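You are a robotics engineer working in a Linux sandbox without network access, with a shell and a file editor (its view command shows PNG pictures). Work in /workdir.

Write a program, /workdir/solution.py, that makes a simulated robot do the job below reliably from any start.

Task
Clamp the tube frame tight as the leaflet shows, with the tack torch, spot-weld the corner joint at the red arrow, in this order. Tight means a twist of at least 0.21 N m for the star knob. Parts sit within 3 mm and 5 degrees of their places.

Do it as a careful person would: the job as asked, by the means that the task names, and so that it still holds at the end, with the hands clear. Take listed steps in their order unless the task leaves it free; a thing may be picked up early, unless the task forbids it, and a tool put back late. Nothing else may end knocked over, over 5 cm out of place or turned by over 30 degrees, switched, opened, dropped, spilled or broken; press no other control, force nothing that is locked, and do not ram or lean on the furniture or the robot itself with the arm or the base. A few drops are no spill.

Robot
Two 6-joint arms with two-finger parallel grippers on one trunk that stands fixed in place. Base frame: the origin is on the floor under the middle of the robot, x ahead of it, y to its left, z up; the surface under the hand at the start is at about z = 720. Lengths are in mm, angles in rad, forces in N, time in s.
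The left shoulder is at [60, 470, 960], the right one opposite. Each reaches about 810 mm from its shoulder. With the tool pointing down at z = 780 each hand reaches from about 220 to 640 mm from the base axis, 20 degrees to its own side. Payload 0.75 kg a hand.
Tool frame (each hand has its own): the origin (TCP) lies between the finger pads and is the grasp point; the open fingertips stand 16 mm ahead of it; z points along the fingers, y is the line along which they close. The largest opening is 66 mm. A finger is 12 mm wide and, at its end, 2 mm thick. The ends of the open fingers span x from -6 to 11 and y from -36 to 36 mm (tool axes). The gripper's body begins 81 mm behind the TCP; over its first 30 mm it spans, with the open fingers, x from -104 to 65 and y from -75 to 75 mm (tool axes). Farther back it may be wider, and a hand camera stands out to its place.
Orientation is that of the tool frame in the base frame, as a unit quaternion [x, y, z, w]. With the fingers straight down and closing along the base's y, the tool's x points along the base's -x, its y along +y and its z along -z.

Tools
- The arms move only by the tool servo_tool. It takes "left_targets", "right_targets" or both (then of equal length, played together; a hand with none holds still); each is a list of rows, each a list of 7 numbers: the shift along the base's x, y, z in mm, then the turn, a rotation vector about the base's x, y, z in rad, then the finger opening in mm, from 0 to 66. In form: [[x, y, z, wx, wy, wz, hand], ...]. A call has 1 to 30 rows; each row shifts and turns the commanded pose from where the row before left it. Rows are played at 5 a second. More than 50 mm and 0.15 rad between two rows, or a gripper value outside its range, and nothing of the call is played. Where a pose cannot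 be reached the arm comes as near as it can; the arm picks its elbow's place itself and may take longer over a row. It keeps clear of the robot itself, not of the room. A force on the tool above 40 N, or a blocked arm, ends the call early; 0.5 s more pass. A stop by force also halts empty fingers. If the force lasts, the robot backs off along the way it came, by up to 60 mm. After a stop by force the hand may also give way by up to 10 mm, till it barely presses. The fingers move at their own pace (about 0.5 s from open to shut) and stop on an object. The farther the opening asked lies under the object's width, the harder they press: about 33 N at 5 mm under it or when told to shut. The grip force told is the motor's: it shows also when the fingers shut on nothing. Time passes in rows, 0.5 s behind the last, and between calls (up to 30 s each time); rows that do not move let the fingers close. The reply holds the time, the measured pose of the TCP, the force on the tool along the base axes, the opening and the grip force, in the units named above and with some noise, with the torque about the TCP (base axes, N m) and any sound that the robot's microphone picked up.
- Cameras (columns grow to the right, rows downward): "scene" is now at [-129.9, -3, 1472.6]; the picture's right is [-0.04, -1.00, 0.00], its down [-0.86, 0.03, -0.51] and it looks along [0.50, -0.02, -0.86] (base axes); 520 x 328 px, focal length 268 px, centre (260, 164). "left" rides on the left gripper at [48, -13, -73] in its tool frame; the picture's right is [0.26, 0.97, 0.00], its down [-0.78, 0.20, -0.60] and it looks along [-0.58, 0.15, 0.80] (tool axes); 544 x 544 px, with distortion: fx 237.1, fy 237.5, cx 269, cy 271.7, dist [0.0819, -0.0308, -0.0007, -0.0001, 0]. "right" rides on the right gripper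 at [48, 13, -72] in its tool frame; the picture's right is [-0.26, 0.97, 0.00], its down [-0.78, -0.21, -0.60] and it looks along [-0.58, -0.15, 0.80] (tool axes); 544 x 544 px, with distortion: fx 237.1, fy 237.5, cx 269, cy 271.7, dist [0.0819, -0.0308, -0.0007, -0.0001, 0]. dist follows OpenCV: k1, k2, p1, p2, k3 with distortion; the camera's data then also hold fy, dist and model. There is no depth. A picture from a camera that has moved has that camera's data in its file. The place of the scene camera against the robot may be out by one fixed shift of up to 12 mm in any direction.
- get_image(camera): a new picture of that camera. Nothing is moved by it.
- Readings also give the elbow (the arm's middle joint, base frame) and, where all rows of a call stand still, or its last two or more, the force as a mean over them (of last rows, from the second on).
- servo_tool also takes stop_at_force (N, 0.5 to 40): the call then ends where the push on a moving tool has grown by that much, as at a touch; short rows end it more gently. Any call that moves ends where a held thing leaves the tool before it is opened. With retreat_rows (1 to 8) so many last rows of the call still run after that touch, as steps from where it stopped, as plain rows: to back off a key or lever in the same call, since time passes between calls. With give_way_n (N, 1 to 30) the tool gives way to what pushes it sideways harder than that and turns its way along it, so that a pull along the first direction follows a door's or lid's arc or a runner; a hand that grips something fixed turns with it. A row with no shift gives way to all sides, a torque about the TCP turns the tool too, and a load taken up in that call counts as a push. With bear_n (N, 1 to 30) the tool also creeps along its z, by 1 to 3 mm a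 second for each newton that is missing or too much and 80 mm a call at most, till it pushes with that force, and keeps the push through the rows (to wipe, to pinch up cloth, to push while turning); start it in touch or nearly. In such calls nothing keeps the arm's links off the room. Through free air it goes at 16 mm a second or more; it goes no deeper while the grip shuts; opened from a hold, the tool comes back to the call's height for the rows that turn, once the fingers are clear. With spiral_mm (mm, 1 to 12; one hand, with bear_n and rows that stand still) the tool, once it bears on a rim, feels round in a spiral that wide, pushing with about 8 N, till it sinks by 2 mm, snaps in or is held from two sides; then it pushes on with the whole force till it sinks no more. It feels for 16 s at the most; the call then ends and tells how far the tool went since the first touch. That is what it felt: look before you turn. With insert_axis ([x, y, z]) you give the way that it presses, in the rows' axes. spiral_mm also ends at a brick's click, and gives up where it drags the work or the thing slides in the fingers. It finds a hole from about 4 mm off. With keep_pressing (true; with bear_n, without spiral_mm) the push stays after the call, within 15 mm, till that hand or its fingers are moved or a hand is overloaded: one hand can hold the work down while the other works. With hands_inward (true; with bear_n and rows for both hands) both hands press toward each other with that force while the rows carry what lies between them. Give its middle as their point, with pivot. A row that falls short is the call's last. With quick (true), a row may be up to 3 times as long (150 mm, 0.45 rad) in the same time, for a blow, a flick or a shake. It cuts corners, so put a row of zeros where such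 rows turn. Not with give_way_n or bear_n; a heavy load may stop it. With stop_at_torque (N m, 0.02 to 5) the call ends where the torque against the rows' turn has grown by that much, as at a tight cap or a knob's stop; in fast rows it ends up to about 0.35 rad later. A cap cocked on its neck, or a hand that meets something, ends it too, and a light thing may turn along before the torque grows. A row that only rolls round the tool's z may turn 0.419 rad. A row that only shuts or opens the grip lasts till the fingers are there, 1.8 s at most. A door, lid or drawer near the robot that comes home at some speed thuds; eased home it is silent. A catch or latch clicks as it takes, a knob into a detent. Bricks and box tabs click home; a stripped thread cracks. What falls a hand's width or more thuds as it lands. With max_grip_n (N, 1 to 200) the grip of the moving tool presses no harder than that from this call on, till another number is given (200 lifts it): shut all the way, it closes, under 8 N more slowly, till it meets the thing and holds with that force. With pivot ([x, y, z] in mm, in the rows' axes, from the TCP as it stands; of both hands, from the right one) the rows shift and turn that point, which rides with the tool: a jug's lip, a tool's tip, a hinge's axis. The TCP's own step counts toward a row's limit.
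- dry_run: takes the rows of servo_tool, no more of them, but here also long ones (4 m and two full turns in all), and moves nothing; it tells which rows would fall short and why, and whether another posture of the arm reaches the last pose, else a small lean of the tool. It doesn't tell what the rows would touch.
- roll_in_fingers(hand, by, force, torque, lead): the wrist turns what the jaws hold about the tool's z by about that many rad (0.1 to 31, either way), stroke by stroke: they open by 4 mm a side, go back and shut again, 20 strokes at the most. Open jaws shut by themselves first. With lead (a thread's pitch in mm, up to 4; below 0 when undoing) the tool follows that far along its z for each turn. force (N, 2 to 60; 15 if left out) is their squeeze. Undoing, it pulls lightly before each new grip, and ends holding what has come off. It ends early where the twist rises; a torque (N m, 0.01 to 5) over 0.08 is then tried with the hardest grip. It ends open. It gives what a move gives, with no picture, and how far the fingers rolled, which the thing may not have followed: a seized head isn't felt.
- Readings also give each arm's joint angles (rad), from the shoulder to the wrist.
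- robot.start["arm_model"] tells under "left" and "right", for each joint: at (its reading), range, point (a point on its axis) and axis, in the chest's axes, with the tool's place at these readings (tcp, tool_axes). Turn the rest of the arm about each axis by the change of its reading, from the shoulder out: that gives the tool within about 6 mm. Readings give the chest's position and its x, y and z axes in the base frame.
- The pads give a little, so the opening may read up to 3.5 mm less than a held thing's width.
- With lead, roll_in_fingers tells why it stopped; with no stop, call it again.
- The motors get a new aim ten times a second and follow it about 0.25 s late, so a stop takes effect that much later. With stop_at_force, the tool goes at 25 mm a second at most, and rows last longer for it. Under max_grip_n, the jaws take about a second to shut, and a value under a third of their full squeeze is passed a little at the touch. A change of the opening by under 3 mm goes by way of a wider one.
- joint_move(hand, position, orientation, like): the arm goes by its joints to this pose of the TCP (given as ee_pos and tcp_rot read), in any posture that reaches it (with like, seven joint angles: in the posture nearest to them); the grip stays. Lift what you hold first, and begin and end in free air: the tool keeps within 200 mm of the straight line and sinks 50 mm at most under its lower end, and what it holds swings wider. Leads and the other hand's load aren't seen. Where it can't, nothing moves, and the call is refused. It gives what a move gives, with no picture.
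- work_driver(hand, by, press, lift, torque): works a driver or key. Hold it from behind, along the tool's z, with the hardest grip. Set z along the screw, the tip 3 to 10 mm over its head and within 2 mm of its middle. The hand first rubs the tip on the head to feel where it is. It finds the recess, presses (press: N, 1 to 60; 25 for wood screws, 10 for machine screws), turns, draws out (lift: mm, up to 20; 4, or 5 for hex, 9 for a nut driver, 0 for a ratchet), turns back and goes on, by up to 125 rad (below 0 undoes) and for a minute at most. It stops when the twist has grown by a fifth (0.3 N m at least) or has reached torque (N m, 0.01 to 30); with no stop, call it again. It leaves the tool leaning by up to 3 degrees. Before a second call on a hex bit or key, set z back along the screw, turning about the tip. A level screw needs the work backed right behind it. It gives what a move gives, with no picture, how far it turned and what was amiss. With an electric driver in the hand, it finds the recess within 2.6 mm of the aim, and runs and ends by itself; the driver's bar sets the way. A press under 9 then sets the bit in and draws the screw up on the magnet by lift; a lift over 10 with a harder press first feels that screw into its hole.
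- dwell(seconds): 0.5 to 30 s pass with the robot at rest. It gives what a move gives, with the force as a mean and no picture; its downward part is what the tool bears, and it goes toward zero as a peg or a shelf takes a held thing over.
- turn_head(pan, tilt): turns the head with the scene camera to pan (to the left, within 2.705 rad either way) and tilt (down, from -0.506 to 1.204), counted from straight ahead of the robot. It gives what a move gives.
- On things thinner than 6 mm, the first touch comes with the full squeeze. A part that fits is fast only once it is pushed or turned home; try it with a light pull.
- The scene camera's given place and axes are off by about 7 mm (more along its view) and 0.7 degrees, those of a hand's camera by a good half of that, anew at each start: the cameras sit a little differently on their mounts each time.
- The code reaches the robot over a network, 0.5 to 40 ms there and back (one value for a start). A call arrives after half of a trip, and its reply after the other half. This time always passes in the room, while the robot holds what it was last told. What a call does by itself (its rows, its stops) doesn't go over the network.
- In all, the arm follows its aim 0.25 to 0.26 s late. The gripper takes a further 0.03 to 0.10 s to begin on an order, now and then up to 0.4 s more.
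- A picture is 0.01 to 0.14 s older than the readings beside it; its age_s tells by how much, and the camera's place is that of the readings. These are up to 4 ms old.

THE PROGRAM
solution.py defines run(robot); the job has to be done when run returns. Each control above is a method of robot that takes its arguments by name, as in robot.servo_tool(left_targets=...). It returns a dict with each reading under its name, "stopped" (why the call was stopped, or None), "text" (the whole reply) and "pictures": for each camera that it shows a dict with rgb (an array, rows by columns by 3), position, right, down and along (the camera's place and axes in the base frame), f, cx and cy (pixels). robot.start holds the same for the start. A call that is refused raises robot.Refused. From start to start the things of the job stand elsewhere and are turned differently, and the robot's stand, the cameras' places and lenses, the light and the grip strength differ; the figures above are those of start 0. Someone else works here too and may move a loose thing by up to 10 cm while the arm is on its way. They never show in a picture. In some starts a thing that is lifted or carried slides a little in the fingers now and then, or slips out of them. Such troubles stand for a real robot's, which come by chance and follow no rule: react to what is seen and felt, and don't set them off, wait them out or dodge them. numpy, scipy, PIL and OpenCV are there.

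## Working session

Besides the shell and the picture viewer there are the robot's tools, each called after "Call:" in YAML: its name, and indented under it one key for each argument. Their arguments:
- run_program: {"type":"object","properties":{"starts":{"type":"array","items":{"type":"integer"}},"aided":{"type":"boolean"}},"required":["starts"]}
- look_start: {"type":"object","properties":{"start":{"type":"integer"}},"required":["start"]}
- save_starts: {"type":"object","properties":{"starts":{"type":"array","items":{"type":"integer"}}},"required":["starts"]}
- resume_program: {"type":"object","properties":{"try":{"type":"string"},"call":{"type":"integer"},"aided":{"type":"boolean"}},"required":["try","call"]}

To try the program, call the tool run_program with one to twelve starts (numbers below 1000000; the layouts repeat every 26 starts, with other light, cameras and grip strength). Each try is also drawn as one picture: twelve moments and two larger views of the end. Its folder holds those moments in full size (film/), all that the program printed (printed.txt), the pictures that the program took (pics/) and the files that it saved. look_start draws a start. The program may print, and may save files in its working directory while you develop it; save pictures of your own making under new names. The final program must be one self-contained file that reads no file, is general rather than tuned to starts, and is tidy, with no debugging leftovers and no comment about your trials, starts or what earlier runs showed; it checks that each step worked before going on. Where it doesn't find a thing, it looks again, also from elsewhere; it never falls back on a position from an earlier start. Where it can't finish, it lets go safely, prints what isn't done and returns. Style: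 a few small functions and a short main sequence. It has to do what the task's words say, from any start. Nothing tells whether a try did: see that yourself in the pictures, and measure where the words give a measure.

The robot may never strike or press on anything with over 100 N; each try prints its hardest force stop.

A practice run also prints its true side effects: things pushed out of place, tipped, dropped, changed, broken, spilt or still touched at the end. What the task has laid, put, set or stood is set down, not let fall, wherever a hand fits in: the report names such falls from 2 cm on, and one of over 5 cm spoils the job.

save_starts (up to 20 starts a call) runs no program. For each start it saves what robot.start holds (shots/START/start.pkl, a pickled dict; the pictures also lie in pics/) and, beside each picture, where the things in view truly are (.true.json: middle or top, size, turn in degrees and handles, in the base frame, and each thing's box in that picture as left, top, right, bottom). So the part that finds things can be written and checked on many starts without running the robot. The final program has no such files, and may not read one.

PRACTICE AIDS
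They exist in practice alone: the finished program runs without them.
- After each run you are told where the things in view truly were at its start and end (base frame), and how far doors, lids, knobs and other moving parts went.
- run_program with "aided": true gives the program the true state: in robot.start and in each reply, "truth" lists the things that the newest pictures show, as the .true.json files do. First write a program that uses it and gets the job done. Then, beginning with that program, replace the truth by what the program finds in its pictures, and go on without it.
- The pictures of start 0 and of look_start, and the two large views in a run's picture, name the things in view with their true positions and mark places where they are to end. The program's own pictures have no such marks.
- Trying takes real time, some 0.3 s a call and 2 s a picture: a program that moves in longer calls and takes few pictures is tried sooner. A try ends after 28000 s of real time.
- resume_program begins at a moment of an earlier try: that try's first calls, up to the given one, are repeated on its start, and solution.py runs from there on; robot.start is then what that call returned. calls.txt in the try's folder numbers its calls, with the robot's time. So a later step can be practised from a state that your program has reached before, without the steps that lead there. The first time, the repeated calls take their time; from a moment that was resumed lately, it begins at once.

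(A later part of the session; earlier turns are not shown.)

```bash
cd /workdir && cat src/c_parts.py src/d_arm.py
```

```text
# ---------------------------------------------------------------- parts

SIZES = {"long tube": (320, 20, 20), "cross tube": (159, 20, 20), "short tube": (79, 20, 20),
         "clamp bar": (320, 25, 10), "star knob": (32, 32, 20),
         "tack torch": (130, 32, 36), "nozzle": (46, 17, 17), "start button": (26, 26, 16)}
COUNTS = {"long tube": 2, "cross tube": 4, "short tube": 6, "clamp bar": 1, "star knob": 2, "tack torch": 1}
HOLE, RING = 5.0, 6.0
NOZZLE = shift(-155.5, 0, -59) @ ry(-57 * DEG) @ shift(x=23)
TORCH_ENDS = [span(-130, -65, -7, 7, -11, 8), (NOZZLE @ shift(x=6), np.array([29, 8, 8])), span(65, 110, -9, 9, -9, 9)]
TORCH_HEIGHT, BUTTON_HEIGHT = 91.0, 33.0
ROUNDED = {"tack torch": np.array([corner + 6 * np.array([a * c, a * s, b]) for corner in grid((-59, 59), (-10, 10), (-12, 12))
                                   for a, b in circle(16) for c, s in circle(16)[:8]]),
           "nozzle": np.array([(x, *radius * way) for x, radius in ((-23, 6.3), (-12, 8.3), (23, 8.5)) for way in circle(32)])}


class Part:
    """A part as a box about its middle, with x along its length."""

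    def __init__(self, kind, pose):
        self.kind, self.pose, self.half = kind, pose, np.array(SIZES[kind]) / 2
        self.score, self.placed, self.lost = 0.0, False, False
        self.points = np.concatenate([apply(inner, box_points(half, 8)) for inner, half in self.shape])
        if kind == "star knob":
            self.points = self.points[norm(self.points[:, :2], axis=1) < 17.5]

    @property
    def shape(self):
        return [(np.eye(4), self.half), *(TORCH_ENDS if self.kind == "tack torch" else ())]

    @property
    def box(self):
        return self.pose, self.half * ([0.9, 0.9, 1] if self.kind == "star knob" else 1)

    @property
    def boxes(self):
        return [self.box] + carried(self.pose, self.shape[1:])

    @property
    def on_table(self):
        return self.pose[2, 3] - self.half[2] < TABLE + 1

    def off(self, pose):
        """How far the lower edges of both ends lie from where they would in that pose, along its axes."""
        ends = self.half * [[-1, 0, -1], [1, 0, -1]]
        return apply(inv(pose) @ self.pose, ends) - ends


def box_points(half, spacing):
    """Points on the faces of a box."""
    points = grid(*(np.linspace(-h, h, int(2 * h / spacing) + 2) for h in half))
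    return points[(abs(points) >= np.array(half) - 1e-6).any(1)]


def distance_to(box, points):
    """Signed distances of points from a box."""
    out = abs(apply(inv(box[0]), points)) - box[1]
    return norm(np.maximum(out, 0), axis=-1) + np.minimum(out.max(-1), 0)


def paint_of(pic, kind):
    """A picture in which parts of this kind are bright: by their metal, colour or brass ring."""
    red, green, blue = cv2.split(pic.rgb)
    if kind == "star knob":
        return red - np.median(((red + 1) / (blue + 1))[(pic.grey > 25) & (pic.hidden == 0)]) * blue
    if kind == "nozzle":
        return 300 * (red - green) / (red + green + 60)
    return {"clamp bar": red - green + 40, "tack torch": blue - red}.get(kind, pic.rgb.min(2))


def rim(x, z, radius, outward):
    return [[(x + radius * u, radius * v, z), (-v, u, 0), (outward * u, outward * v, 0)] for u, v in circle(24)]


def silhouette(points, eye):
    """Edge samples round a convex body as the eye sees it."""
    seen = (points - eye) @ np.linalg.svd(eye[None])[2].T
    hull = points[cv2.convexHull((seen[:, 1:] / seen[:, :1]).astype(np.float32), returnPoints=False)[:, 0]]
    hull = np.r_[hull, hull[:1]]
    way = np.r_[0, np.cumsum(norm(np.diff(hull, axis=0), axis=1))]
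    ring = np.array([np.interp(np.arange(0, way[-1], 2.0), way, column) for column in hull.T]).T
    along = np.roll(ring, -1, 0) - np.roll(ring, 1, 0)
    out = np.cross(along, ring - eye)
    out *= np.sign((out * ring).sum(1, keepdims=True)) / norm(out, axis=1, keepdims=True)
    return np.stack([ring, along / norm(along, axis=1, keepdims=True), out], 1)


def box_edges(part, eye):
    """Edge samples of the top face, its holes and the foot of the side turned to the eye (in the part's frame),
    the edge that each belongs to, and for each edge how many pixels it may seem to lie off."""
    a, b, c = part.half
    if part.kind == "star knob":
        return np.array(rim(0, c, RING, 1)), np.full(24, 4), np.ones(6)
    if part.kind in ROUNDED:
        edges = silhouette(ROUNDED[part.kind], eye)
        edges = edges[edges[:, 0, 0] < a - 2] if part.kind == "nozzle" else edges
        return edges, np.where(abs(edges[:, 2, 0]) > 0.3, 5, 4), np.full(6, 0.3)
    edges = outline(rectangle(-a, a, -b, b, c), 3.0, 2.5)
    group = np.round(np.arctan2(edges[:, 2, 1], edges[:, 2, 0]) / (np.pi / 2)).astype(int) % 4
    turned = np.array([eye[0] - a, eye[1] - b, -eye[0] - a, -eye[1] - b])
    side = (group % 2 == 1) & (turned[group] > 6)
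    foot = edges[side] - [[0, 0, 2 * c], [0, 0, 0], [0, 0, 1]]
    holes = rim(-100, c, HOLE, -1) + rim(100, c, HOLE, -1) if part.kind == "clamp bar" else []
    blur = np.r_[np.where(turned > -2, 1.0, 0.2), 1.0, 1.0]
    return np.array([*edges, *foot, *holes]), np.r_[group, [4] * len(foot), [5] * len(holes)].astype(int), blur


class Outline:
    """The edges of a part as one picture shows them."""

    def __init__(self, pic, part, boxes, ends):
        self.pic, self.view, self.field = pic, inv(pic.pose) @ part.pose, -paint_of(pic, part.kind)
        self.edges, self.group, blur = box_edges(part, inv(self.view)[:3, 3])
        self.blur = blur * min(pic.focal[0] / norm(self.view[:3, 3]) + 0.2, 1.5)
        self.end = np.isin(self.group, (0, 2, 5))
        eye, points = pic.pose[:3, 3], apply(part.pose, self.edges[:, 0])
        blend = behind(eye, eye + 4 * (points - eye), [(pose, half + 4) for pose, half in boxes if "tube" in part.kind])
        self.clear = ~behind(eye, points, boxes) & ~(self.end & {"all": False, "clear": blend, "none": True}[ends])

    def search(self, x, reach):
        at, self.normal = edge_pixels(self.pic, self.view @ twist(x), self.edges)
        self.found, height = find_steps(self.field, at, self.normal, reach)
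        self.shown = self.clear & self.pic.shows(at + 2 * self.normal) & self.pic.shows(at - 2 * self.normal)
        self.weight = np.sqrt(np.clip(height / 40, 0, 1)) * (self.shown & (height > 7))

    def errors(self, x, bias):
        off = self.pic.pixels(apply(self.view @ twist(x), self.edges[:, 0])) - self.found
        return ((off * self.normal).sum(1) - bias[self.group]) * self.weight


def fit_box(pics, part, sigma, reaches, boxes=(), ends="all"):
    """Moves a part, within sigma along and about its own axes, onto its edges in the pictures; of its ends
    "all", "none" or those count that stand "clear" of the boxes behind them.
    Gives the share of its visible edges that were found: that of its sides or of its ends, if less."""
    outlines, x = [Outline(pic, part, boxes, ends) for pic in pics], np.zeros(6 + 6 * len(pics))

    def errors(x):
        return np.concatenate([o.errors(x[:6], bias) for o, bias in zip(outlines, x[6:].reshape(-1, 6))])

    def every(name):
        return np.concatenate([getattr(o, name) for o in outlines])

    for reach in reaches:
        for o in outlines:
            o.search(x[:6], reach)
        if np.count_nonzero(every("weight")) < 12:
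            return 0.0
        x, _ = solve(errors, x, np.r_[sigma, every("blur")], max(reach / 5, 0.4))
    good, shown, end = abs(errors(x)) < 0.9 * every("weight"), every("shown"), every("end")
    part.pose = part.pose @ twist(x[:6])
    part.info = (int((shown & ~end).sum()), int((good & ~end).sum()), int((shown & end).sum()), int((good & end).sum()))  #DBG
    sides, tips = ((good & which).sum() / (shown & which).sum() if (shown & which).sum() > 3 else 0.6 for which in (~end, end))
    return min(sides, 1.4 * tips)


def on_bench(points):
    """Which points lie on the bench, in front of the leaflet and the welder."""
    x, y = points[..., 0], points[..., 1]
    return (x > -205) & (x < np.where(y > 30, 265, 335)) & (abs(y) < 620)


def heights_under(points, supports):
    """The height of the topmost of these level boxes under each point."""
    heights = np.full(len(points), TABLE)
    for pose, half in supports:
        over = (abs(apply(inv(pose), points))[:, :2] <= half[:2]).all(1)
        heights[over] = np.maximum(heights[over], pose[2, 3] + half[2])
    return heights


def lay(kind, x, y, yaw, supports):
    """A part lying level on what is there."""
    part = Part(kind, flat(x, y, 0, yaw))
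    part.pose[2, 3] = heights_under(apply(part.pose, part.points * [0.9, 0.5, 0]), supports).max() + part.half[2]
    return part


def guess_bars(pic, kinds, supports):
    """Tubes or the bar as patches of the right length suggest them."""
    paint, thick = paint_of(pic, kinds[0]), SIZES[kinds[0]][2]
    ground = pic.on_plane(grid(*map(np.arange, paint.shape))[:, ::-1], TABLE + thick).reshape(*paint.shape, 3)
    bench = on_bench(ground) & (pic.hidden == 0)
    if bench.sum() < 500:
        return
    dark, bright = np.percentile(paint[bench], [40, 99.7])
    for level in (0.3, 0.45, 0.6, 0.75, 0.88):
        for patch in blobs((pic.hidden == 0) & (paint > dark + level * max(bright - dark, 40)), 25):
            for height in (TABLE, 0, BLOCK_TOP, 20) if bench[patch[:, 1], patch[:, 0]].mean() > 0.5 else ():
                centre, size, angle = cv2.minAreaRect(pic.on_plane(patch, height + thick)[:, :2].astype(np.float32))
                for kind in kinds:
                    if -18 < max(size) - SIZES[kind][0] < 30 and 8 < min(size) < 50:
                        part = lay(kind, *centre, (angle + 90 * (size[0] < size[1])) * DEG, supports)
                        if abs(part.pose[2, 3] - thick / 2 - height) < 1:
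                            yield part


def overlap(a, b):
    return distance_to(a.box, apply(b.pose, box_points(b.half * [1, 0, 0], 8))).min() < 3


def find_bars(pic, known, supports):
    """The tubes and the bar that the picture shows besides the known parts."""
    found, sigma = [], np.array([12, 12, 0.01, 1e-5, 1e-5, 0.1])
    for kinds in (["long tube", "cross tube", "short tube"], ["clamp bar"]):
        for part in guess_bars(pic, kinds, supports):
            scale = pic.focal[0] / norm(part.pose[:3, 3] - pic.pose[:3, 3])
            part.score = fit_box([pic], part, sigma, (max(10 * scale, 3), max(4 * scale, 2), 1.5))
            found.append(part)
    parts = []
    for part in sorted(found, key=lambda part: -part.score - part.half[0] / 1000):
        if part.score > 0.6 and not any(overlap(part, other) for other in (*known, *parts)):
            parts.append(part)
    return parts


def find_torch(pic):
    """The torch in its stand, by its blue handle; None if the picture does not show it."""
    for patch in blobs(pic.blueness() > 0.12, 60):
        centre, size, angle = cv2.minAreaRect(pic.on_plane(patch, TORCH_HEIGHT)[:, :2].astype(np.float32))
        torch = Part("tack torch", flat(*centre, TORCH_HEIGHT, wrap((angle + 90 * (size[0] < size[1])) * DEG, np.pi)))
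        if 120 < max(size) < 190 and on_bench(torch.pose[:3, 3]):
            if fit_box([pic], torch, np.array([12, 12, 0.01, 1e-5, 1e-5, 0.1]), (4, 2, 1.5)) > 0.6:
                return torch


def find_button(pic):
    """The green START button; None if the picture does not show it."""
    red, green, blue = cv2.split(pic.rgb)
    for patch in sorted(blobs(green > 1.15 * np.maximum(red, blue) + 8, 5), key=len, reverse=True):
        centre = pic.on_plane(patch, BUTTON_HEIGHT).mean(0)
        if on_bench(centre):
            return Part("start button", shift(*centre))


def find_joint(pic):
    """The top of the frame's corner joint at the red arrow on the plate; None if no arrow shows."""
    points = grid(range(-134, 135, 2), range(-190, 191, 2), [0])
    red = points[sample(paint_of(pic, "nozzle"), pic.project(points)) > 55]
    return np.r_[np.sign(np.median(red[:, :2], 0)) * (80, 150), 20] if len(red) > 30 else None


def find_knobs(pic, centre, radius, supports):
    """The knobs whose brass rings show about a point, the clearest first."""
    steps = np.arange(-radius, radius + 1)
    pixels = pic.project(grid(steps, steps, [0]) + centre).reshape(len(steps), len(steps), 2)
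    brass = np.where(pic.shows(pixels), sample(paint_of(pic, "star knob"), pixels), 0).astype(np.float32)

    def moved(offset):
        return cv2.warpAffine(brass, np.c_[np.eye(2), offset], brass.shape)

    rises = [moved(4.9 * way) - np.maximum(moved(9.2 * way), brass) for way in circle(12)]
    score, knobs = np.partition(rises, 2, axis=0)[2], []
    for patch in blobs(score > 6, 1):
        v, u = patch[score[patch[:, 1], patch[:, 0]].argmax()]
        for height in (TABLE, 0, BLOCK_TOP, 20, 30):
            knob = lay("star knob", *pic.on_plane(pixels[u, v], height + 20)[:2], 0, supports)
            if knob.pose[2, 3] - 10 < height + 1:
                knob.score = score[u, v]
                knobs.append(knob)
                break
    return sorted(knobs, key=lambda knob: -knob.score)


# ---------------------------------------------------------------- arms

UPPER_ARM, BEND, FOREARM, HAND = 305.85, 0.196, 300.0, 199.8
REACH, SHOULDER_END, SWIVEL, OPEN = 598.0, 1.215, 2.7, 66.0
STIFFNESS = np.array([1, 6, 5, 0.6, 1, 0.3])
CALIBRATION_PRIOR = np.array([15] * 3 + [0.02] * 3 + [0.04] * 6 + [4] * 3 + [0.007] * 3)
FINGERTIP = shift(2, 0, 16)
FINGER = np.array([(16, -4, 8, 0, 2), (-35, -27, 30, 3, 23), (-55, -27, 30, 5, 25), (-70, -22, 22, 7, 27)])
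HAND_BODY = np.concatenate([box_points(half, spacing) + centre for centre, half, spacing in (
    ((0, 0, -86), (23, 76, 14), 12), ((53, 0, -81), (11, 22, 11), 8),
    ((-86, 0, -116), (27, 23, 22), 12), ((0, 0, -165), (38, 38, 60), 25))])
HAND_BOXES = [span(-30, 30, -45, 45, -70, 16), span(-113, 64, -76, 76, -140, -70), span(-40, 40, -40, 40, -230, -140)]
FINGER_POINTS = np.array([(x, y, z) for z, x0, x1, y0, y1 in np.array(
    [np.interp(np.arange(-16, 71, 5), -FINGER[:, 0], column) for column in FINGER.T]).T
    for x in np.linspace(x0, x1, int((x1 - x0) / 7) + 2) for y in (y0, y1)])


def finger(side, width):
    """Points on one finger, in the tool's frame."""
    return (FINGER_POINTS + [0, width / 2, 0]) * [1, side, 1]


def hand_points(width):
    return np.concatenate([finger(-1, width), finger(1, width), HAND_BODY])


def wrist_of(pose):
    return pose[:3, 3] - HAND * pose[:3, 2]


def lead(q, way):
    """How far a joint's aim must lie beyond q, against its sag and against its friction on that way."""
    lever = np.sin(q[1] + BEND)
    friction, sag = np.array([1.8, 12.7 + 11 * lever, 7, 1.5, 4, 2.8]), np.array([0, 13.5 + 19 * lever, 9, 0, 0, 0])
    return (way * friction - sag) / 1000


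def line(start, goal, pace):
    """Poses from after one pose straight up to another, `pace` mm apart at most."""
    way, spin = goal[:3, 3] - start[:3, 3], untwist(inv(start) @ goal)[3:]
    count = int(max(norm(way), 200 * norm(spin)) / pace) + 1
    return [shift(*u * way) @ start @ twist([0, 0, 0, *u * spin]) for u in np.arange(1, count + 1) / count]


class Arm:
    """One arm. Its joints stick within a band about their aim, which every move makes up for;
    its true pose differs from the read one by a model that is fitted to views of the jig."""

    def __init__(self, robot, side):
        self.robot, self.side, self.sign = robot, side, -1 if side == "left" else 1
        self.shoulder = np.add(robot.start["arm_model"][side]["point"][1], robot.start["chest position"])
        self.base = self.fitted_base = self.rough_base = np.eye(4)
        self.offsets, self.views, self.push = np.zeros(6), [], 0
        self.mount = self.read_mount = self.nominal_mount()
        self.grip, self.parked = OPEN, False
        self.load = self.hold = self.first_hold = self.way_back = None
        self.note(robot.start)
        self.anchor()

    def nominal_mount(self):
        right, along = np.array([-0.2564 * self.sign, 0.9666, 0]), np.array([-0.5769, -0.153 * self.sign, 0.8024])
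        return frame((48.3, 13 * self.sign, -71.8), right, np.cross(along, right), along)

    def forward(self, q):
        """The tool's pose in the robot's frame as these joint readings tell it."""
        s = self.sign
        return (shift(*self.shoulder) @ rz(s * q[0]) @ ry(q[1] + BEND) @ shift(z=UPPER_ARM) @ ry(q[2] - BEND)
                @ shift(z=FOREARM) @ rz(s * q[3]) @ ry(q[4]) @ rz(s * q[5]) @ shift(z=HAND))

    def backward(self, pose):
        w = wrist_of(pose) - self.shoulder
        fold = np.arccos(np.clip((w @ w - UPPER_ARM ** 2 - FOREARM ** 2) / (2 * UPPER_ARM * FOREARM), -1, 0.98))
        lean = np.arctan2(norm(w[:2]), w[2]) - np.arctan2(FOREARM * np.sin(fold), UPPER_ARM + FOREARM * np.cos(fold))
        heading = np.arctan2(w[1], w[0])
        m = ry(-lean - fold) @ rz(-heading) @ pose
        return np.array([self.sign * heading, lean - BEND, fold + BEND, self.sign * np.arctan2(m[1, 2], m[0, 2]),
                         np.arccos(np.clip(m[2, 2], -1, 1)), self.sign * np.arctan2(m[2, 1], -m[2, 0])])

    def pose_at(self, q):
        return self.base @ self.forward(q + self.offsets)

    def joints_for(self, pose):
        return self.backward(inv(self.base) @ pose) - self.offsets

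    @property
    def pose(self):
        return self.pose_at(self.q)

    @property
    def root(self):
        return apply(self.base, self.shoulder)

    def spare_reach(self, pose, swivel=1.5):
        """By how many mm the arm could reach farther than this pose; below 0 if it cannot take it."""
        distance = norm(wrist_of(pose) - self.root)
        if not 200 < distance < REACH + 4:
            return -1.0
        q = self.joints_for(pose)
        if abs(q[3]) > swivel or not 0.25 < q[4] < 2.1 or abs(q[5]) > 2.92:
            return -1.0
        return min(REACH - distance, REACH - norm(wrist_of(self.forward(q)) - self.shoulder), 450 * (SHOULDER_END - q[1]))

    def rest_pose(self):
        return self.base @ shift(*self.shoulder + [300, -60 * self.sign, -20]) @ DOWN

    def view_of(self, spot, ahead, aside, height, yaw, lean):
        """A pose near a spot, counted along the way from the shoulder to it, and drawn back into reach."""
        heading = flat(*spot, 0, np.arctan2(*(spot - self.root[:2])[::-1]))
        poses = [heading @ shift(ahead - back, aside, height) @ ry(-lean * DEG) @ rz(yaw * DEG) @ DOWN
                 for back in range(0, 400, 10)]
        return next((pose for pose in poses if self.spare_reach(pose) > 12), self.rest_pose())

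    def way_over(self, start, goal, height):
        """Rows of joint values: straight up to that height, over by the joints, and straight down."""
        up, down = (shift(z=max(height - pose[2, 3], 0)) @ pose for pose in (start, goal))
        a, b = self.joints_for(up), self.joints_for(down)
        count = int(max(norm(up[:3, 3] - down[:3, 3]) / 36, abs(b - a).max() / 0.13)) + 2
        shares = np.linspace(0, 1, count + 1)[1:]
        over = [a + (b - a) * (u + u * u * (3 - 2 * u)) / 2 for u in shares]
        rise, sink = ([self.joints_for(pose) for pose in line(*ends, 18)] for ends in ((start, up), (down, goal)))
        return rise + over + sink

    def note(self, reply):
        self.reply, self.width = reply, reply[self.side + "_grip_width"]
        read = shift(*reply[self.side + "_ee_pos"])
        read[:3, :3] = Rotation.from_quat(reply[self.side + "_tcp_rot"]).as_matrix()
        self.q = self.backward(read)
        self.twist = float(np.dot(reply[self.side + "_ft_torque"], read[:3, 2]))
        self.place_load()

    def place_load(self):
        if self.load:
            self.load.pose = self.pose @ self.hold

    def anchor(self, aim=None):
        """Starts afresh from where the arm is; the robot's own aim is known only if it is given."""
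        self.aim, self.aim_known = self.forward(self.q) if aim is None else aim, aim is not None
        self.target, self.farthest, self.way, self.bias = self.q, self.q, np.zeros(6), np.zeros(6)

    def yielding(self, q):
        """The change of the joints' aims that pushes straight down, for each mm that the tool would give."""
        drop = np.array([(self.forward(q) - self.forward(q + step))[2, 3] for step in np.eye(6) / 1000]) * 1000
        return drop / STIFFNESS / (drop @ (drop / STIFFNESS))

    def rows_to(self, q):
        joints = q + self.bias + lead(q, self.way) + self.push * self.yielding(q)
        joints[1:3] = min(joints[1], SHOULDER_END), max(joints[2], BEND + 0.15)
        aim = self.forward(joints)
        step = np.r_[aim[:3, 3] - self.aim[:3, 3], untwist(aim @ inv(self.aim))[3:]]
        count = int(max(norm(step[:3]) / 48, norm(step[3:]) / 0.145)) + 1
        self.aim, self.target = aim, q
        return [[*step / count, self.grip]] * count

    def send(self, rows):
        """Plays rows. Gives True unless they were cut short."""
        for first in range(0, len(rows), 30):
            targets = [[float(v) for v in row] for row in rows[first:first + 30]]
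            self.note(self.robot.servo_tool(**{self.side + "_targets": targets}))
            cut = self.reply["stopped"] or "out of reach" in self.reply["text"]
            if cut:
                log("cut short", self.side, self.reply["stopped"], self.reply["text"].split("\n")[0])  #DBG
                self.anchor()
            if self.load and self.width < 2 * self.load.half[1] - 9:
                part, self.load = self.load, None
                part.lost = True
                raise Again(f"the {part.kind} slipped out")
            if cut:
                return False
        return True

    def rows_along(self, joints):
        rows = []
        for q in joints:
            turned = np.where(abs(q - self.farthest) > 0.0012, np.sign(q - self.farthest), self.way)
            self.farthest = np.where(turned * (q - self.farthest) > 0, q, self.farthest)
            shoulder_turned, self.way = turned[1] != self.way[1], turned
            if shoulder_turned:
                rows += self.rows_to(self.target)
            rows += self.rows_to(q)
        return rows

    def play(self, joints, free=True):
        """Goes through rows of joint values. In free air, what is left of the error is learnt."""
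        self.parked = False
        done = self.send(self.rows_along(joints) + [[0] * 6 + [self.grip]] * free)
        if done and free:
            self.bias = np.clip(self.bias + 0.55 * (self.target - self.q), -0.06, 0.06)
        return done

    def straight(self, goals, pace):
        """Rows of joint values along straight lines through world poses, at `pace` mm a row."""
        poses = [self.pose_at(self.target)]
        for goal in goals:
            poses += line(poses[-1], goal, pace)
        return [self.joints_for(pose) for pose in poses[1:]]

    def go(self, *goals, pace=12.0, free=True):
        return self.play(self.straight(goals, pace), free)

    def settle(self, goal, tolerance, tries=4):
        """Goes to a pose, again and again till the tool is within the tolerances along its own axes.
        Gives False if something holds it far off."""
        for attempt in range(tries):
            self.go(goal)
            error = abs(apply(inv(goal), self.pose[:3, 3]))
            if (error < tolerance).all() or attempt and error.max() > 6:
                break
        return error.max() < 6

    def relax(self):
        """Stops pushing, and stays where it is."""
        self.way, self.farthest = np.zeros(6), self.q
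        self.send(self.rows_to(self.q))

    def set_grip(self, width, rows=4):
        self.grip = float(np.clip(width, 0, OPEN))
        return self.send([[0] * 6 + [self.grip]] * rows)

    def wait(self, seconds):
        self.note(self.robot.dwell(seconds=seconds))

    def jump(self, pose):
        """Moves by the robot's own planner, after which its aim is known."""
        q = self.joints_for(pose)
        aim = self.forward(q + lead(q, 0))
        self.note(self.robot.joint_move(hand=self.side, position=aim[:3, 3].tolist(),
                                        orientation=Rotation.from_matrix(aim[:3, :3]).as_quat().tolist(),
                                        like=np.insert(q, 2, 0).tolist()))
        self.anchor(aim)

    def picture(self):
        pic = Picture(self.robot.get_image(camera=self.side)["pictures"][self.side])
        self.q = self.backward(pic.read @ inv(self.read_mount))
        pic.pose = self.pose @ self.mount
        for side in (-1, 1):
            points = apply(inv(self.mount), finger(side, self.width + 0.7))
            for near in (points[:len(points) // 2], points[len(points) // 3:]):
                hull = cv2.convexHull(pic.pixels(near[near[:, 2] > 5]).round().astype(np.int32))
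                cv2.fillConvexPoly(pic.hidden, hull, 1.0)
        pic.hidden = cv2.dilate(pic.hidden, np.ones((3, 3)))
        return pic

    def calibrate(self, pic, spread):
        """Adds a view of the jig, and fits base, joint offsets and camera mount to all views."""
        def errors(y):
            x = y * CALIBRATION_PRIOR
            self.base, self.offsets = twist(x[:6]) @ self.rough_base, x[6:12]
            self.mount = self.read_mount @ twist(x[12:])
            return np.concatenate([weight @ untwist(inv(pose) @ self.pose_at(q) @ self.mount)
                                   for q, pose, weight in self.views] + [y])

        noise = spread + np.diag([0.5] * 3 + [0.0018] * 3) ** 2
        self.views.append((self.q, pic.pose, np.linalg.cholesky(inv(noise)).T))
        errors(least_squares(errors, np.zeros(18), loss="soft_l1", f_scale=2.0).x)
        self.fitted_base = self.base
```

```bash
cd /workdir && cat src/e_plan.py src/f_cell.py
```

```text
# ---------------------------------------------------------------- planning

STUD_TOP = 40.0
STUDS = [span(-4, 4, y - 4, y + 4, 0, STUD_TOP) for y in (-100, 100)]
PLATE = span(-135, 135, -190, 190, TABLE, 0)
JIG = [PLATE] + [span(*block, 0, BLOCK_TOP) for block in BLOCKS]
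GROUND = [span(-195, 530, -615, 615, -60, TABLE - 5), PLATE, span(-113.5, 113.5, -173.5, 173.5, TABLE, 3)]
SURROUNDINGS = [span(272, 500, 50, 490, TABLE, 400), span(335, 600, -620, -290, TABLE, 400),
                span(520, 700, -900, 900, TABLE, 900)]
BUTTON_BOX = [span(-42, 22, -38, 34, -45, -3), span(-18, 12, -14, 14, -3, 7)]
TRUNK = [span(-300, 195, -620, 620, 0, 835), span(-60, 165, 365, 575, 0, 1000), span(-60, 165, -575, -365, 0, 1000)]
STAND = [span(-73, 71, -32, 32, -103, -96), *(span(x - 6, x + 6, -28, 28, -103, -3) for x in (-50, 50))]
GRIP_DEPTH = {"clamp bar": 8.0, "star knob": 15.0}
RESTS = ([(-58, y, np.pi / 2) for y in (0, -50, 50, -100, 100)] + [(x, 0, 0) for x in (-28, 0, 28)]
         + [(-165, y, np.pi / 2) for y in (0, -80, 80)])
FINGER_GAP, HOVER, STROKE, REGRASP_COST = 4.0, 28.0, np.pi / 3, 7.0


def clearance(points, boxes):
    """The least distance between the points and the boxes."""
    low, high = points.min(0), points.max(0)
    near = [box for box in boxes
            if (abs(box[0][:3, 3] - (low + high) / 2) < (high - low) / 2 + abs(box[0][:3, :3]) @ box[1] + 30).all()]
    return min([30.0] + [distance_to(box, points).min() for box in near])


def grasps(part):
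    """Ways to hold a part by its top: (cost, the tool's pose in the part's frame). The hand leans along it."""
    length, _, top = part.half
    offsets = {160: (0, 25, 50, 70, 90, 110), 79.5: (0, 20, 40, 55), 39.5: (0, 12, 24), 16: (0,)}[length]
    for offset in sorted({*offsets, *(-o for o in offsets)}):
        for lean in (-36, -28, -20, -10, 0, 12, 24, 33, 40, 47):
            depth = GRIP_DEPTH.get(part.kind, 11.0) - 6 * abs(np.sin(lean * DEG))
            grasp = shift(offset, 0, top - depth) @ ry(-lean * DEG) @ DOWN @ inv(FINGERTIP)
            mark = apply(inv(grasp), [-106 if part.kind == "clamp bar" else -length, 0, top])
            unseen = mark[0] - 48 > 0.2 * (mark[2] + 72) and part.kind != "long tube"
            grazing = part.kind == "star knob" and lean > 24
            yield (offset / 45) ** 2 * (1 + length / 160) + ((lean + 5) / 24) ** 2 + unseen + 8 * grazing, grasp


def equal_poses(part, pose):
    """The poses that the part's symmetry makes the same."""
    count = 24 if part.kind == "star knob" else 2
    return [(0.0, pose @ rz(2 * np.pi * k / count)) for k in range(count)]


def skewed_poses(part, pose):
    """Also poses a little off, into which the shutting fingers turn the part."""
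    poses = equal_poses(part, pose)
    if part.kind == "star knob":
        return poses
    yaws = (0, -15, 15, -30, 30) if part.half[0] < 100 else (0,)
    return [(cost + (roll / 6) ** 2 + (yaw / 9) ** 2, p @ rz(yaw * DEG) @ rx(roll * DEG))
            for cost, p in poses for roll in (0, -9, 9, -18, 18) for yaw in yaws]


def opening_for(part, grasp):
    """The opening with which the fingers pass a part, from the tool's pose in the part's frame."""
    if part.kind == "star knob":
        return 2 * (part.half[1] + FINGER_GAP)
    along, _, up = abs(grasp[:3, 1])
    return 2 * (part.half[1] + FINGER_GAP) + 45 * along + 22 * up


class Stop:
    """How a hand takes or leaves a part: the tool's pose there and the shift by which it comes and goes."""

    def __init__(self, cost, tool, away, opening):
        self.cost, self.tool, self.away, self.opening = cost, tool, away, opening


def best_stop(arm, part, grasp, poses, at, boxes, sweep=(0,)):
    """The best stop for this grasp at one of the poses of a part that lies `at`; None if there is none.
    `sweep` gives the turns about the vertical that the hand must be able to make there."""
    best = Stop(np.inf, None, None, None)
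    for cost, pose in sorted(poses, key=lambda item: item[0]):
        tool = pose @ grasp
        if cost > best.cost or norm(wrist_of(tool) - arm.root) > REACH:
            continue
        tools = [pose @ rz(angle) @ grasp for angle in sweep]
        spare = min(arm.spare_reach(shift(z=z) @ t) for t in tools for z in (0, HOVER))
        cost += 6 * np.exp(-spare / 8) + 0.15 * abs(arm.joints_for(tool)[5])
        if spare < 0 or cost > best.cost or np.ptp([arm.joints_for(t)[5] for t in tools]) > 3.5:
            continue
        opening = opening_for(part, inv(at) @ tool)
        hand = hand_points(opening)
        room = min(clearance(apply(t, hand), boxes) for t in tools)
        load = apply(at, part.points[part.points[:, 2] > 9]) if part.kind == "star knob" else np.zeros((0, 3))
        for extra, away in enumerate((np.array([0, 0, HOVER]), -2 * HOVER * tool[:3, 2] * [1, 1, 0.35])):
            swept = np.concatenate([np.r_[apply(tool, hand), load] + u * away for u in (0.4, 0.7, 1.0, 1.6)])
            free = min(room, clearance(swept, boxes)) if room > 0 else -1
            total = cost + extra + 12 * np.exp(-free / 2.5)
            if free > 0 and total < best.cost and arm.spare_reach(shift(*away) @ tool) >= 0:
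                best = Stop(total, tool, away, opening)
            if free >= min(room, 8):
                break
    return best if best.cost < np.inf else None


def rests_for(part, supports, others):
    """The poses in which the part would lie steady and free, to be taken anew."""
    for place in RESTS:
        rested = lay(part.kind, *place, supports)
        bottom, spread = rested.pose[2, 3] - part.half[2], grid(*[np.linspace(-1, 1, 21)] * 2, [0])
        borne = spread[heights_under(apply(rested.pose, spread * part.half), supports) > bottom - 1, :2]
        around = apply(rested.pose, spread * (part.half + 6))
        if (min(*borne.max(0), *-borne.min(0)) > 0.35 and heights_under(around, supports).max() < bottom + 1
                and clearance(around, others) > 4 and norm(rested.pose[:2, 3] - part.pose[:2, 3]) > 20):
            yield rested.pose


class Leg:
    """One carry: an arm takes the part with a grasp and leaves it at a pose."""

    def __init__(self, arm, grasp, take, leave, cost):
        self.arm, self.grasp, self.take, self.leave, self.cost = arm, grasp, take, leave, cost


def plan_leg(arms, part, goal, rests, boxes):
    """The first carry on the cheapest way to the goal: straight there, or to one of the rests,
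    where the part can be taken anew. Gives it and whether it ends at the goal; None if there is no way."""
    sweep = (0, -STROKE / 2, STROKE / 2) if part.kind == "star knob" else (0,)
    ways = []
    for arm, (cost, grasp) in itertools.product(arms, grasps(part)):
        take = best_stop(arm, part, grasp, skewed_poses(part, part.pose), part.pose, boxes)
        leave = best_stop(arm, part, grasp, equal_poses(part, goal), goal, boxes, sweep)
        ways.append((arm, grasp, cost, take, leave))
    plans = [(Leg(arm, grasp, take, leave, 2 * cost + take.cost + leave.cost), True)
             for arm, grasp, cost, take, leave in ways if take and leave]
    for rest in rests:
        if any(leg.cost < REGRASP_COST + 4 for leg, _ in plans):
            break
        first, second = [], []
        for arm, grasp, cost, take, leave in ways:
            stop = best_stop(arm, part, grasp, equal_poses(part, rest), rest, boxes) if take or leave else None
            if stop and take:
                first.append(Leg(arm, grasp, take, stop, cost + take.cost + stop.cost))
            if stop and leave:
                second.append(2 * cost + stop.cost + leave.cost)
        if first and second:
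            leg = min(first, key=lambda leg: leg.cost)
            leg.cost += min(second) + REGRASP_COST
            plans.append((leg, False))
    return min(plans, key=lambda plan: plan[0].cost, default=None)


# ---------------------------------------------------------------- the work cell

SCENE_ERROR = np.array([10, 10, 10, 0.012, 0.012, 0.012])
UNCALIBRATED = np.array([15, 15, 15, 0.06, 0.06, 0.06])
CALIBRATED = np.array([1.5, 1.5, 1.5, 0.005, 0.005, 0.005])
JIG_VIEWS = ((-170, 0, 200, 0, 0), (-110, 70, 110, -25, -10), (-110, -70, 110, 25, -10), (-60, 0, 80, 0, 20),
             (-40, -50, 90, 70, 15), (0, 0, 120, 130, 25), (20, 0, 90, 160, 25), (-130, 0, 75, 0, 0),
             (-40, 50, 90, -70, 15), (0, 0, 120, -130, 25))
SPOTS = list(np.array([(-90, -340), (-90, -500), (80, -310), (100, -520), (220, -400), (200, -220), (-165, -170),
                       (-165, 0), (0, -110), (0, 90), (180, -50), (-110, 270), (100, 270), (-110, 450), (100, 450)]))


class Cell:
    """The bench as the robot knows it."""

    def __init__(self, robot):
        self.robot, self.parts = robot, []
        self.arms = self.left, self.right = [Arm(robot, side) for side in ("left", "right")]
        self.fixed, self.joint, self.button, self.base = [], None, None, np.eye(4)

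    def covers(self, without=None):
        """What can hide other things from a camera."""
        return STUDS + [box for part in self.parts if part is not without for box in part.boxes]

    def obstacles(self, without=None):
        return self.fixed + self.covers(without)

    def other(self, arm):
        return self.right if arm is self.left else self.left

    def in_way_of(self, arm):
        return self.obstacles(arm.load) + carried(self.other(arm).pose, HAND_BOXES)

    def supports(self):
        return JIG + [part.box for part in self.parts if part.placed]

    def scene_picture(self):
        pic = Picture(self.robot.get_image(camera="scene")["pictures"]["scene"])
        pic.pose = self.base @ pic.read
        return pic

    def find_station(self):
        """Finds the jig, its arrow, the torch and START with the head's camera."""
        for arm in self.arms:
            arm.jump(arm.rest_pose())
            arm.parked = True
        self.base = shift(z=TABLE - BENCH_HEIGHT)
        for pan, tilt in ((None, None), (0, 1.0), (-0.3, 0.9), (0.3, 0.9)):
            if pan is not None:
                self.robot.turn_head(pan=pan, tilt=tilt)
            pic = self.scene_picture()
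            if match_blocks(pic, SCENE_ERROR) and track_jig(pic, SCENE_ERROR, reaches=(3, 2, 1.5)) is not None:
                self.joint, torch, self.button = find_joint(pic), find_torch(pic), find_button(pic)
                if self.joint is not None and torch and self.button:
                    break
        else:
            raise Failed("the jig with its arrow, the torch and START are not all to be seen")
        self.base, self.parts = pic.pose @ inv(pic.read), [torch]
        for arm in self.arms:
            arm.base = arm.fitted_base = arm.rough_base = self.base
        self.fixed = (GROUND + SURROUNDINGS + carried(self.base, TRUNK)
                      + carried(torch.pose, STAND) + carried(self.button.pose, BUTTON_BOX))

    def calibrate(self, arm):
        self.make_room(arm)
        for view in JIG_VIEWS:
            self.travel(arm, arm.view_of((0, 0), *view))
            pic = arm.picture()
            if arm.views or match_blocks(pic, UNCALIBRATED):
                spread = track_jig(pic, UNCALIBRATED)
                log("calib", arm.side, getattr(pic, "info", None), (pic.pose - arm.pose @ arm.mount)[:3, 3])  #DBG
                if spread is not None:
                    arm.calibrate(pic, spread)
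        log("calibrated", arm.offsets * 1000, untwist(inv(arm.read_mount) @ arm.mount) * [1, 1, 1, 1000, 1000, 1000])  #DBG
        if len(arm.views) < 6:
            raise Failed(f"the {arm.side} camera does not see the jig well enough")

    def look(self, arm):
        """A picture from the hand. Where it shows the jig, it corrects the arm's pose."""
        base, arm.base = arm.base, arm.fitted_base
        pic = arm.picture()
        if track_jig(pic, CALIBRATED, self.covers(), (6, 3, 1.5)) is None:
            pic.pose = base @ inv(arm.base) @ pic.pose
        arm.base = pic.pose @ inv(arm.pose @ arm.mount) @ arm.base
        arm.place_load()
        self.robot.note(kind="look", side=arm.side, cam=pic.pose, tool=arm.pose, width=arm.width, mount=arm.mount, parts=[(p.kind, p.pose) for p in self.parts], load=self.parts.index(arm.load) if arm.load in self.parts else None, info=getattr(pic, "info", None))  #DBG
        return pic

    def route(self, arm, goal, width):
        """Rows of joint values that lead to a pose over whatever is in the way, no higher than needed."""
        boxes, points = self.in_way_of(arm), hand_points(width)[::2]
        if arm.load:
            points = np.r_[points, apply(arm.hold, arm.load.points)]
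        start, ways = arm.pose_at(arm.target), []
        wanted = min(18, *(clearance(apply(pose, points), boxes) - 2 for pose in (start, goal)))
        for height in np.arange(min(start[2, 3], goal[2, 3], 290), 300, 15):
            joints = arm.way_over(start, goal, height)
            ways.append((min(clearance(apply(arm.pose_at(q), points), boxes) for q in joints), joints))
            if ways[-1][0] >= wanted:
                return joints
        log("tight travel", max(way[0] for way in ways), wanted)  #DBG
        return max(ways, key=lambda way: way[0] // 2)[1]

    def travel(self, arm, goal, grip=None):
        """Moves to a pose; where the arm is stopped, it rises and sets out anew."""
        arm.grip = arm.grip if grip is None else grip
        for _ in range(3):
            if not arm.aim_known:
                arm.go(shift(z=40) @ arm.pose)
                arm.jump(arm.pose)
            if arm.play(self.route(arm, goal, max(arm.width, arm.grip))):
                return
        raise Failed(f"the {arm.side} arm is blocked")

    def park(self, arm):
        if not arm.parked:
            arm.base = arm.fitted_base
            self.travel(arm, arm.rest_pose(), OPEN)
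            arm.parked = True

    def make_room(self, arm):
        self.park(self.other(arm))

    def survey(self):
        """Finds the parts that lie on the table or got lost anew."""
        for arm in self.arms:
            self.park(arm)
        lost = [part.pose[:2, 3] for part in self.parts if part.lost and part.kind == "star knob"]
        self.parts = [part for part in self.parts if not part.lost and (not part.on_table or part.kind == "star knob")]
        found = find_bars(self.scene_picture(), self.parts, self.supports())
        for part in sorted(found, key=lambda part: -part.score):
            if self.missing(part.kind):
                self.parts.append(part)
        log("survey", [(p.kind[:3], *map(round, p.pose[:3, 3]), round(yaw_of(p.pose) / DEG), round(float(p.score), 1)) for p in found])  #DBG
        if self.right.views:
            self.seek_knobs(lost + sorted(SPOTS, key=lambda spot: min([norm(spot - at) for at in lost] or [0])))

    def view(self, spot):
        """A hand's picture of a spot on the bench."""
        arm = self.right if spot[1] < 100 else self.left
        self.make_room(arm)
        poses = [arm.view_of(spot, ahead, 0, 135, 0, 0) for ahead in range(-45, -300, -40)]
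        self.travel(arm, next(pose for pose in [*poses, arm.rest_pose()] if self.free(arm, pose)), OPEN)
        return self.look(arm)

    def free(self, arm, pose, margin=8):
        return arm.spare_reach(pose) >= 0 and clearance(apply(pose, hand_points(OPEN)), self.in_way_of(arm)) > margin

    def seek_knobs(self, spots):
        """Looks at the spots in turn till both knobs are known, and more closely at what may be one."""
        doubtful = []
        while spots and self.missing("star knob"):
            spot = spots.pop(0)
            for knob in find_knobs(self.view(spot), (*spot, TABLE + 20), 220, self.supports()):
                at = knob.pose[:2, 3]
                log("knob?", spot, at, knob.score, self.robot.truth(knob))  #DBG
                if any(norm(at - part.pose[:2, 3]) < 28 for part in self.parts if part.kind == "star knob"):
                    continue
                if knob.score > 14 and self.missing("star knob"):
                    self.parts.append(knob)
                elif all(norm(at - other) > 28 for other in doubtful):
                    doubtful.append(at)
                    spots.insert(0, at)

    def missing(self, kind):
        return COUNTS[kind] - sum(part.kind == kind for part in self.parts)

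    def views(self, arm, stop, count):
        """Pictures of what lies at a stop, from above it; two are taken from both sides."""
        axis, pics = (stop.tool @ arm.mount)[:3, 2], []
        for aside in (0,) if count == 1 else (-35, 35, -70, 70, 0):
            for back in (-60 * axis + [0, 0, 45], -30 * axis + [0, 0, 60], [0, 0, 80], [0, 0, 30] + stop.away):
                pose = shift(*back) @ stop.tool @ shift(y=aside)
                if len(pics) < count and self.free(arm, pose):
                    self.travel(arm, pose, OPEN)
                    pics.append(self.look(arm))
                    break
        if not pics:
            self.travel(arm, shift(*stop.away) @ stop.tool, stop.opening)
        return pics or [self.look(arm)]

    def refind(self, pics, part, along, aside):
        """Measures a lying part that may be so many mm off. Gives how it was moved."""
        before, uneven = part.pose, 4.0 if len(pics) > 1 else 0.01
        reach = max(along, aside) * pics[0].focal[0] / norm(part.pose[:3, 3] - pics[0].pose[:3, 3])
        sigma = np.array([along, aside, uneven, 1e-5, uneven / part.half[0], aside / 100])
        ends = "all" if part.on_table else "clear"
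        score = fit_box(pics, part, sigma, (reach, reach / 2.5, 2), self.covers(part), ends)
        log("refind", part.kind, round(float(score), 2), getattr(part, "info", None), untwist(inv(before) @ part.pose) * [1, 1, 1, 57, 57, 57], self.robot.truth(part))  #DBG
        if score < 0.5:
            part.pose, part.lost = before, True
            raise Again(f"the {part.kind} is not where it was")
        return part.pose @ inv(before)

    def watch(self, arm):
        """Measures how the held part sits in the fingers. At first it may sit askew, later it may slide."""
        pic, part, fresh = self.look(arm), arm.load, arm.first_hold is None
        before = arm.pose @ (arm.hold if fresh else arm.first_hold)
        usual = [1, 1, 0.3, 0.002, 0.01, 0.01] if fresh else [1, 0.03, 0.7, 0.001, 0.03, 0.0007]
        for sigma, reaches in ((usual, (7, 3, 1.5)), ([3, 0.3, 3, 0.002, 0.15, 0.003], (30, 14, 6, 3, 1.5))):
            part.pose = before
            score = fit_box([pic], part, np.array(sigma), reaches, self.covers(part), "clear")
            log("watch", round(float(score), 2), getattr(part, "info", None), untwist(inv(before) @ part.pose) * [1, 1, 1, 57, 57, 57], self.robot.truth(part))  #DBG
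            if score >= 0.5:
                arm.hold = inv(arm.pose) @ part.pose
                arm.first_hold = arm.hold if fresh or sigma is not usual else arm.first_hold
                break
        arm.place_load()

    def take(self, leg, part):
        """Picks a part up, after checking from close by that it still lies there."""
        arm, stop = leg.arm, leg.take
        self.make_room(arm)
        tool = self.refind(self.views(arm, stop, 1 if part.on_table else 2), part, 10, 10) @ stop.tool
        self.travel(arm, shift(*stop.away) @ tool, stop.opening)
        tool = self.refind([self.look(arm)], part, 1.2, 4) @ tool
        arm.settle(shift(*0.8 * stop.away) @ tool, (4, 1.5, 4))
        if not arm.settle(tool, (3, 1.5, 2)):
            arm.go(shift(*stop.away) @ tool)
            raise Again(f"the fingers did not get down to the {part.kind}")
        lying = inv(arm.pose) @ part.pose
        arm.set_grip(0, 1)
        log("gripped", arm.width, untwist(inv(tool) @ arm.pose)[:3], arm.reply[arm.side + "_gripper_force"])  #DBG
        if abs(arm.width - 2 * part.half[1] + 2) > 4.5:
            part.lost = True
            arm.set_grip(stop.opening, 1)
            arm.go(shift(*stop.away) @ tool)
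            raise Again(f"the fingers missed the {part.kind}")
        arm.load, arm.hold, arm.first_hold = part, inv(leg.grasp), None
        arm.hold[[0, 2], 3] = lying[[0, 2], 3]
        arm.way_back = arm.base, Leg(arm, leg.grasp, None, Stop(0, tool, stop.away, stop.opening), 0)
        arm.go(shift(*stop.away) @ tool, pace=8)
        self.watch(arm)

    def steer(self, arm, pose, tolerance):
        """Lowers the held part to a pose, again and again till its ends are within the tolerances along its axes."""
        for attempt in range(8):
            arm.go(shift(z=7) @ pose @ inv(arm.hold), pose @ inv(arm.hold))
            if not attempt:
                self.watch(arm)
            error = arm.load.off(pose)
            log("steer", error.ravel())  #DBG
            if (abs(error) < np.array(tolerance) * (1 + attempt / 8)).all():
                return

    def release(self, arm, stop):
        arm.relax()
        part, arm.load = arm.load, None
        arm.set_grip(stop.opening, 1)
        arm.go(shift(*stop.away) @ arm.pose, pace=8)
        return part

    def set_down(self, leg):
        """Lays the held part on a rest."""
        arm, pose = leg.arm, leg.leave.tool @ inv(leg.grasp)
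        self.travel(arm, shift(*leg.leave.away) @ pose @ inv(arm.hold))
        self.steer(arm, shift(z=leg.leave.away[2] / 2) @ pose, (3, 2, 5))
        arm.go(shift(z=-4) @ pose @ inv(arm.hold), pace=4, free=False)
        self.release(arm, leg.leave).pose = pose

    def put_back(self, arm):
        """Lays the held part where it was taken from."""
        arm.base, leg = arm.way_back
        self.set_down(leg)

    def choose(self, kind, goal):
        """A loose part of this kind, its next carry, and whether that ends at the goal."""
        for arm in self.arms:
            arm.base = arm.fitted_base
        loose, plans = [part for part in self.parts if not part.placed], []
        for part in sorted(loose, key=lambda part: norm(part.pose[:2, 3] - goal[:2, 3]) - 20 * part.pose[2, 3]):
            if part.kind == kind and not any(plan[1].cost < 20 for plan in plans):
                rests = rests_for(part, self.supports(), STUDS + [other.box for other in loose if other is not part])
                plan = plan_leg(self.arms, part, goal, rests, self.obstacles(part))
                plans += [(part, *plan)] if plan else []
        if not plans:
            raise Again(f"no {kind} is within reach")
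        return min(plans, key=lambda plan: plan[1].cost)

    def bring(self, kind, goal, fit):
        """Sees to it that a part of this kind is at the goal, where `fit` puts it in. Gives the part."""
        for part in self.parts:
            if part.placed and norm(part.pose[:3, 3] - goal[:3, 3]) < 12:
                return part
        for _ in range(4):
            part, leg, last = self.choose(kind, goal)
            log("LEG", kind, goal[:2, 3], "from", part.pose[:3, 3].round(), leg.arm.side, "s", (leg.grasp @ FINGERTIP)[0, 3].round(), "lean", (np.arcsin(leg.grasp[0, 2]) / DEG).round(), "cost", np.array([leg.cost, leg.take.cost, leg.leave.cost]), last or (leg.leave.tool @ inv(leg.grasp))[:3, 3])  #DBG
            self.take(leg, part)
            if last:
                fit(self, leg)
                part.pose, part.placed = goal, True
                return part
            self.set_down(leg)
        raise Again(f"the {kind} does not get to its place")

    def persist(self, step, *details):
        """Does a step. After a trouble it looks over the bench and begins the step anew."""
        for attempt in range(10):
            try:
                if attempt:
                    self.survey()
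                return step(self, *details)
            except Again as trouble:
                print(f"Looking again: {trouble}.")
                log("AGAIN", trouble)  #DBG
        raise Failed("too many troubles")
```

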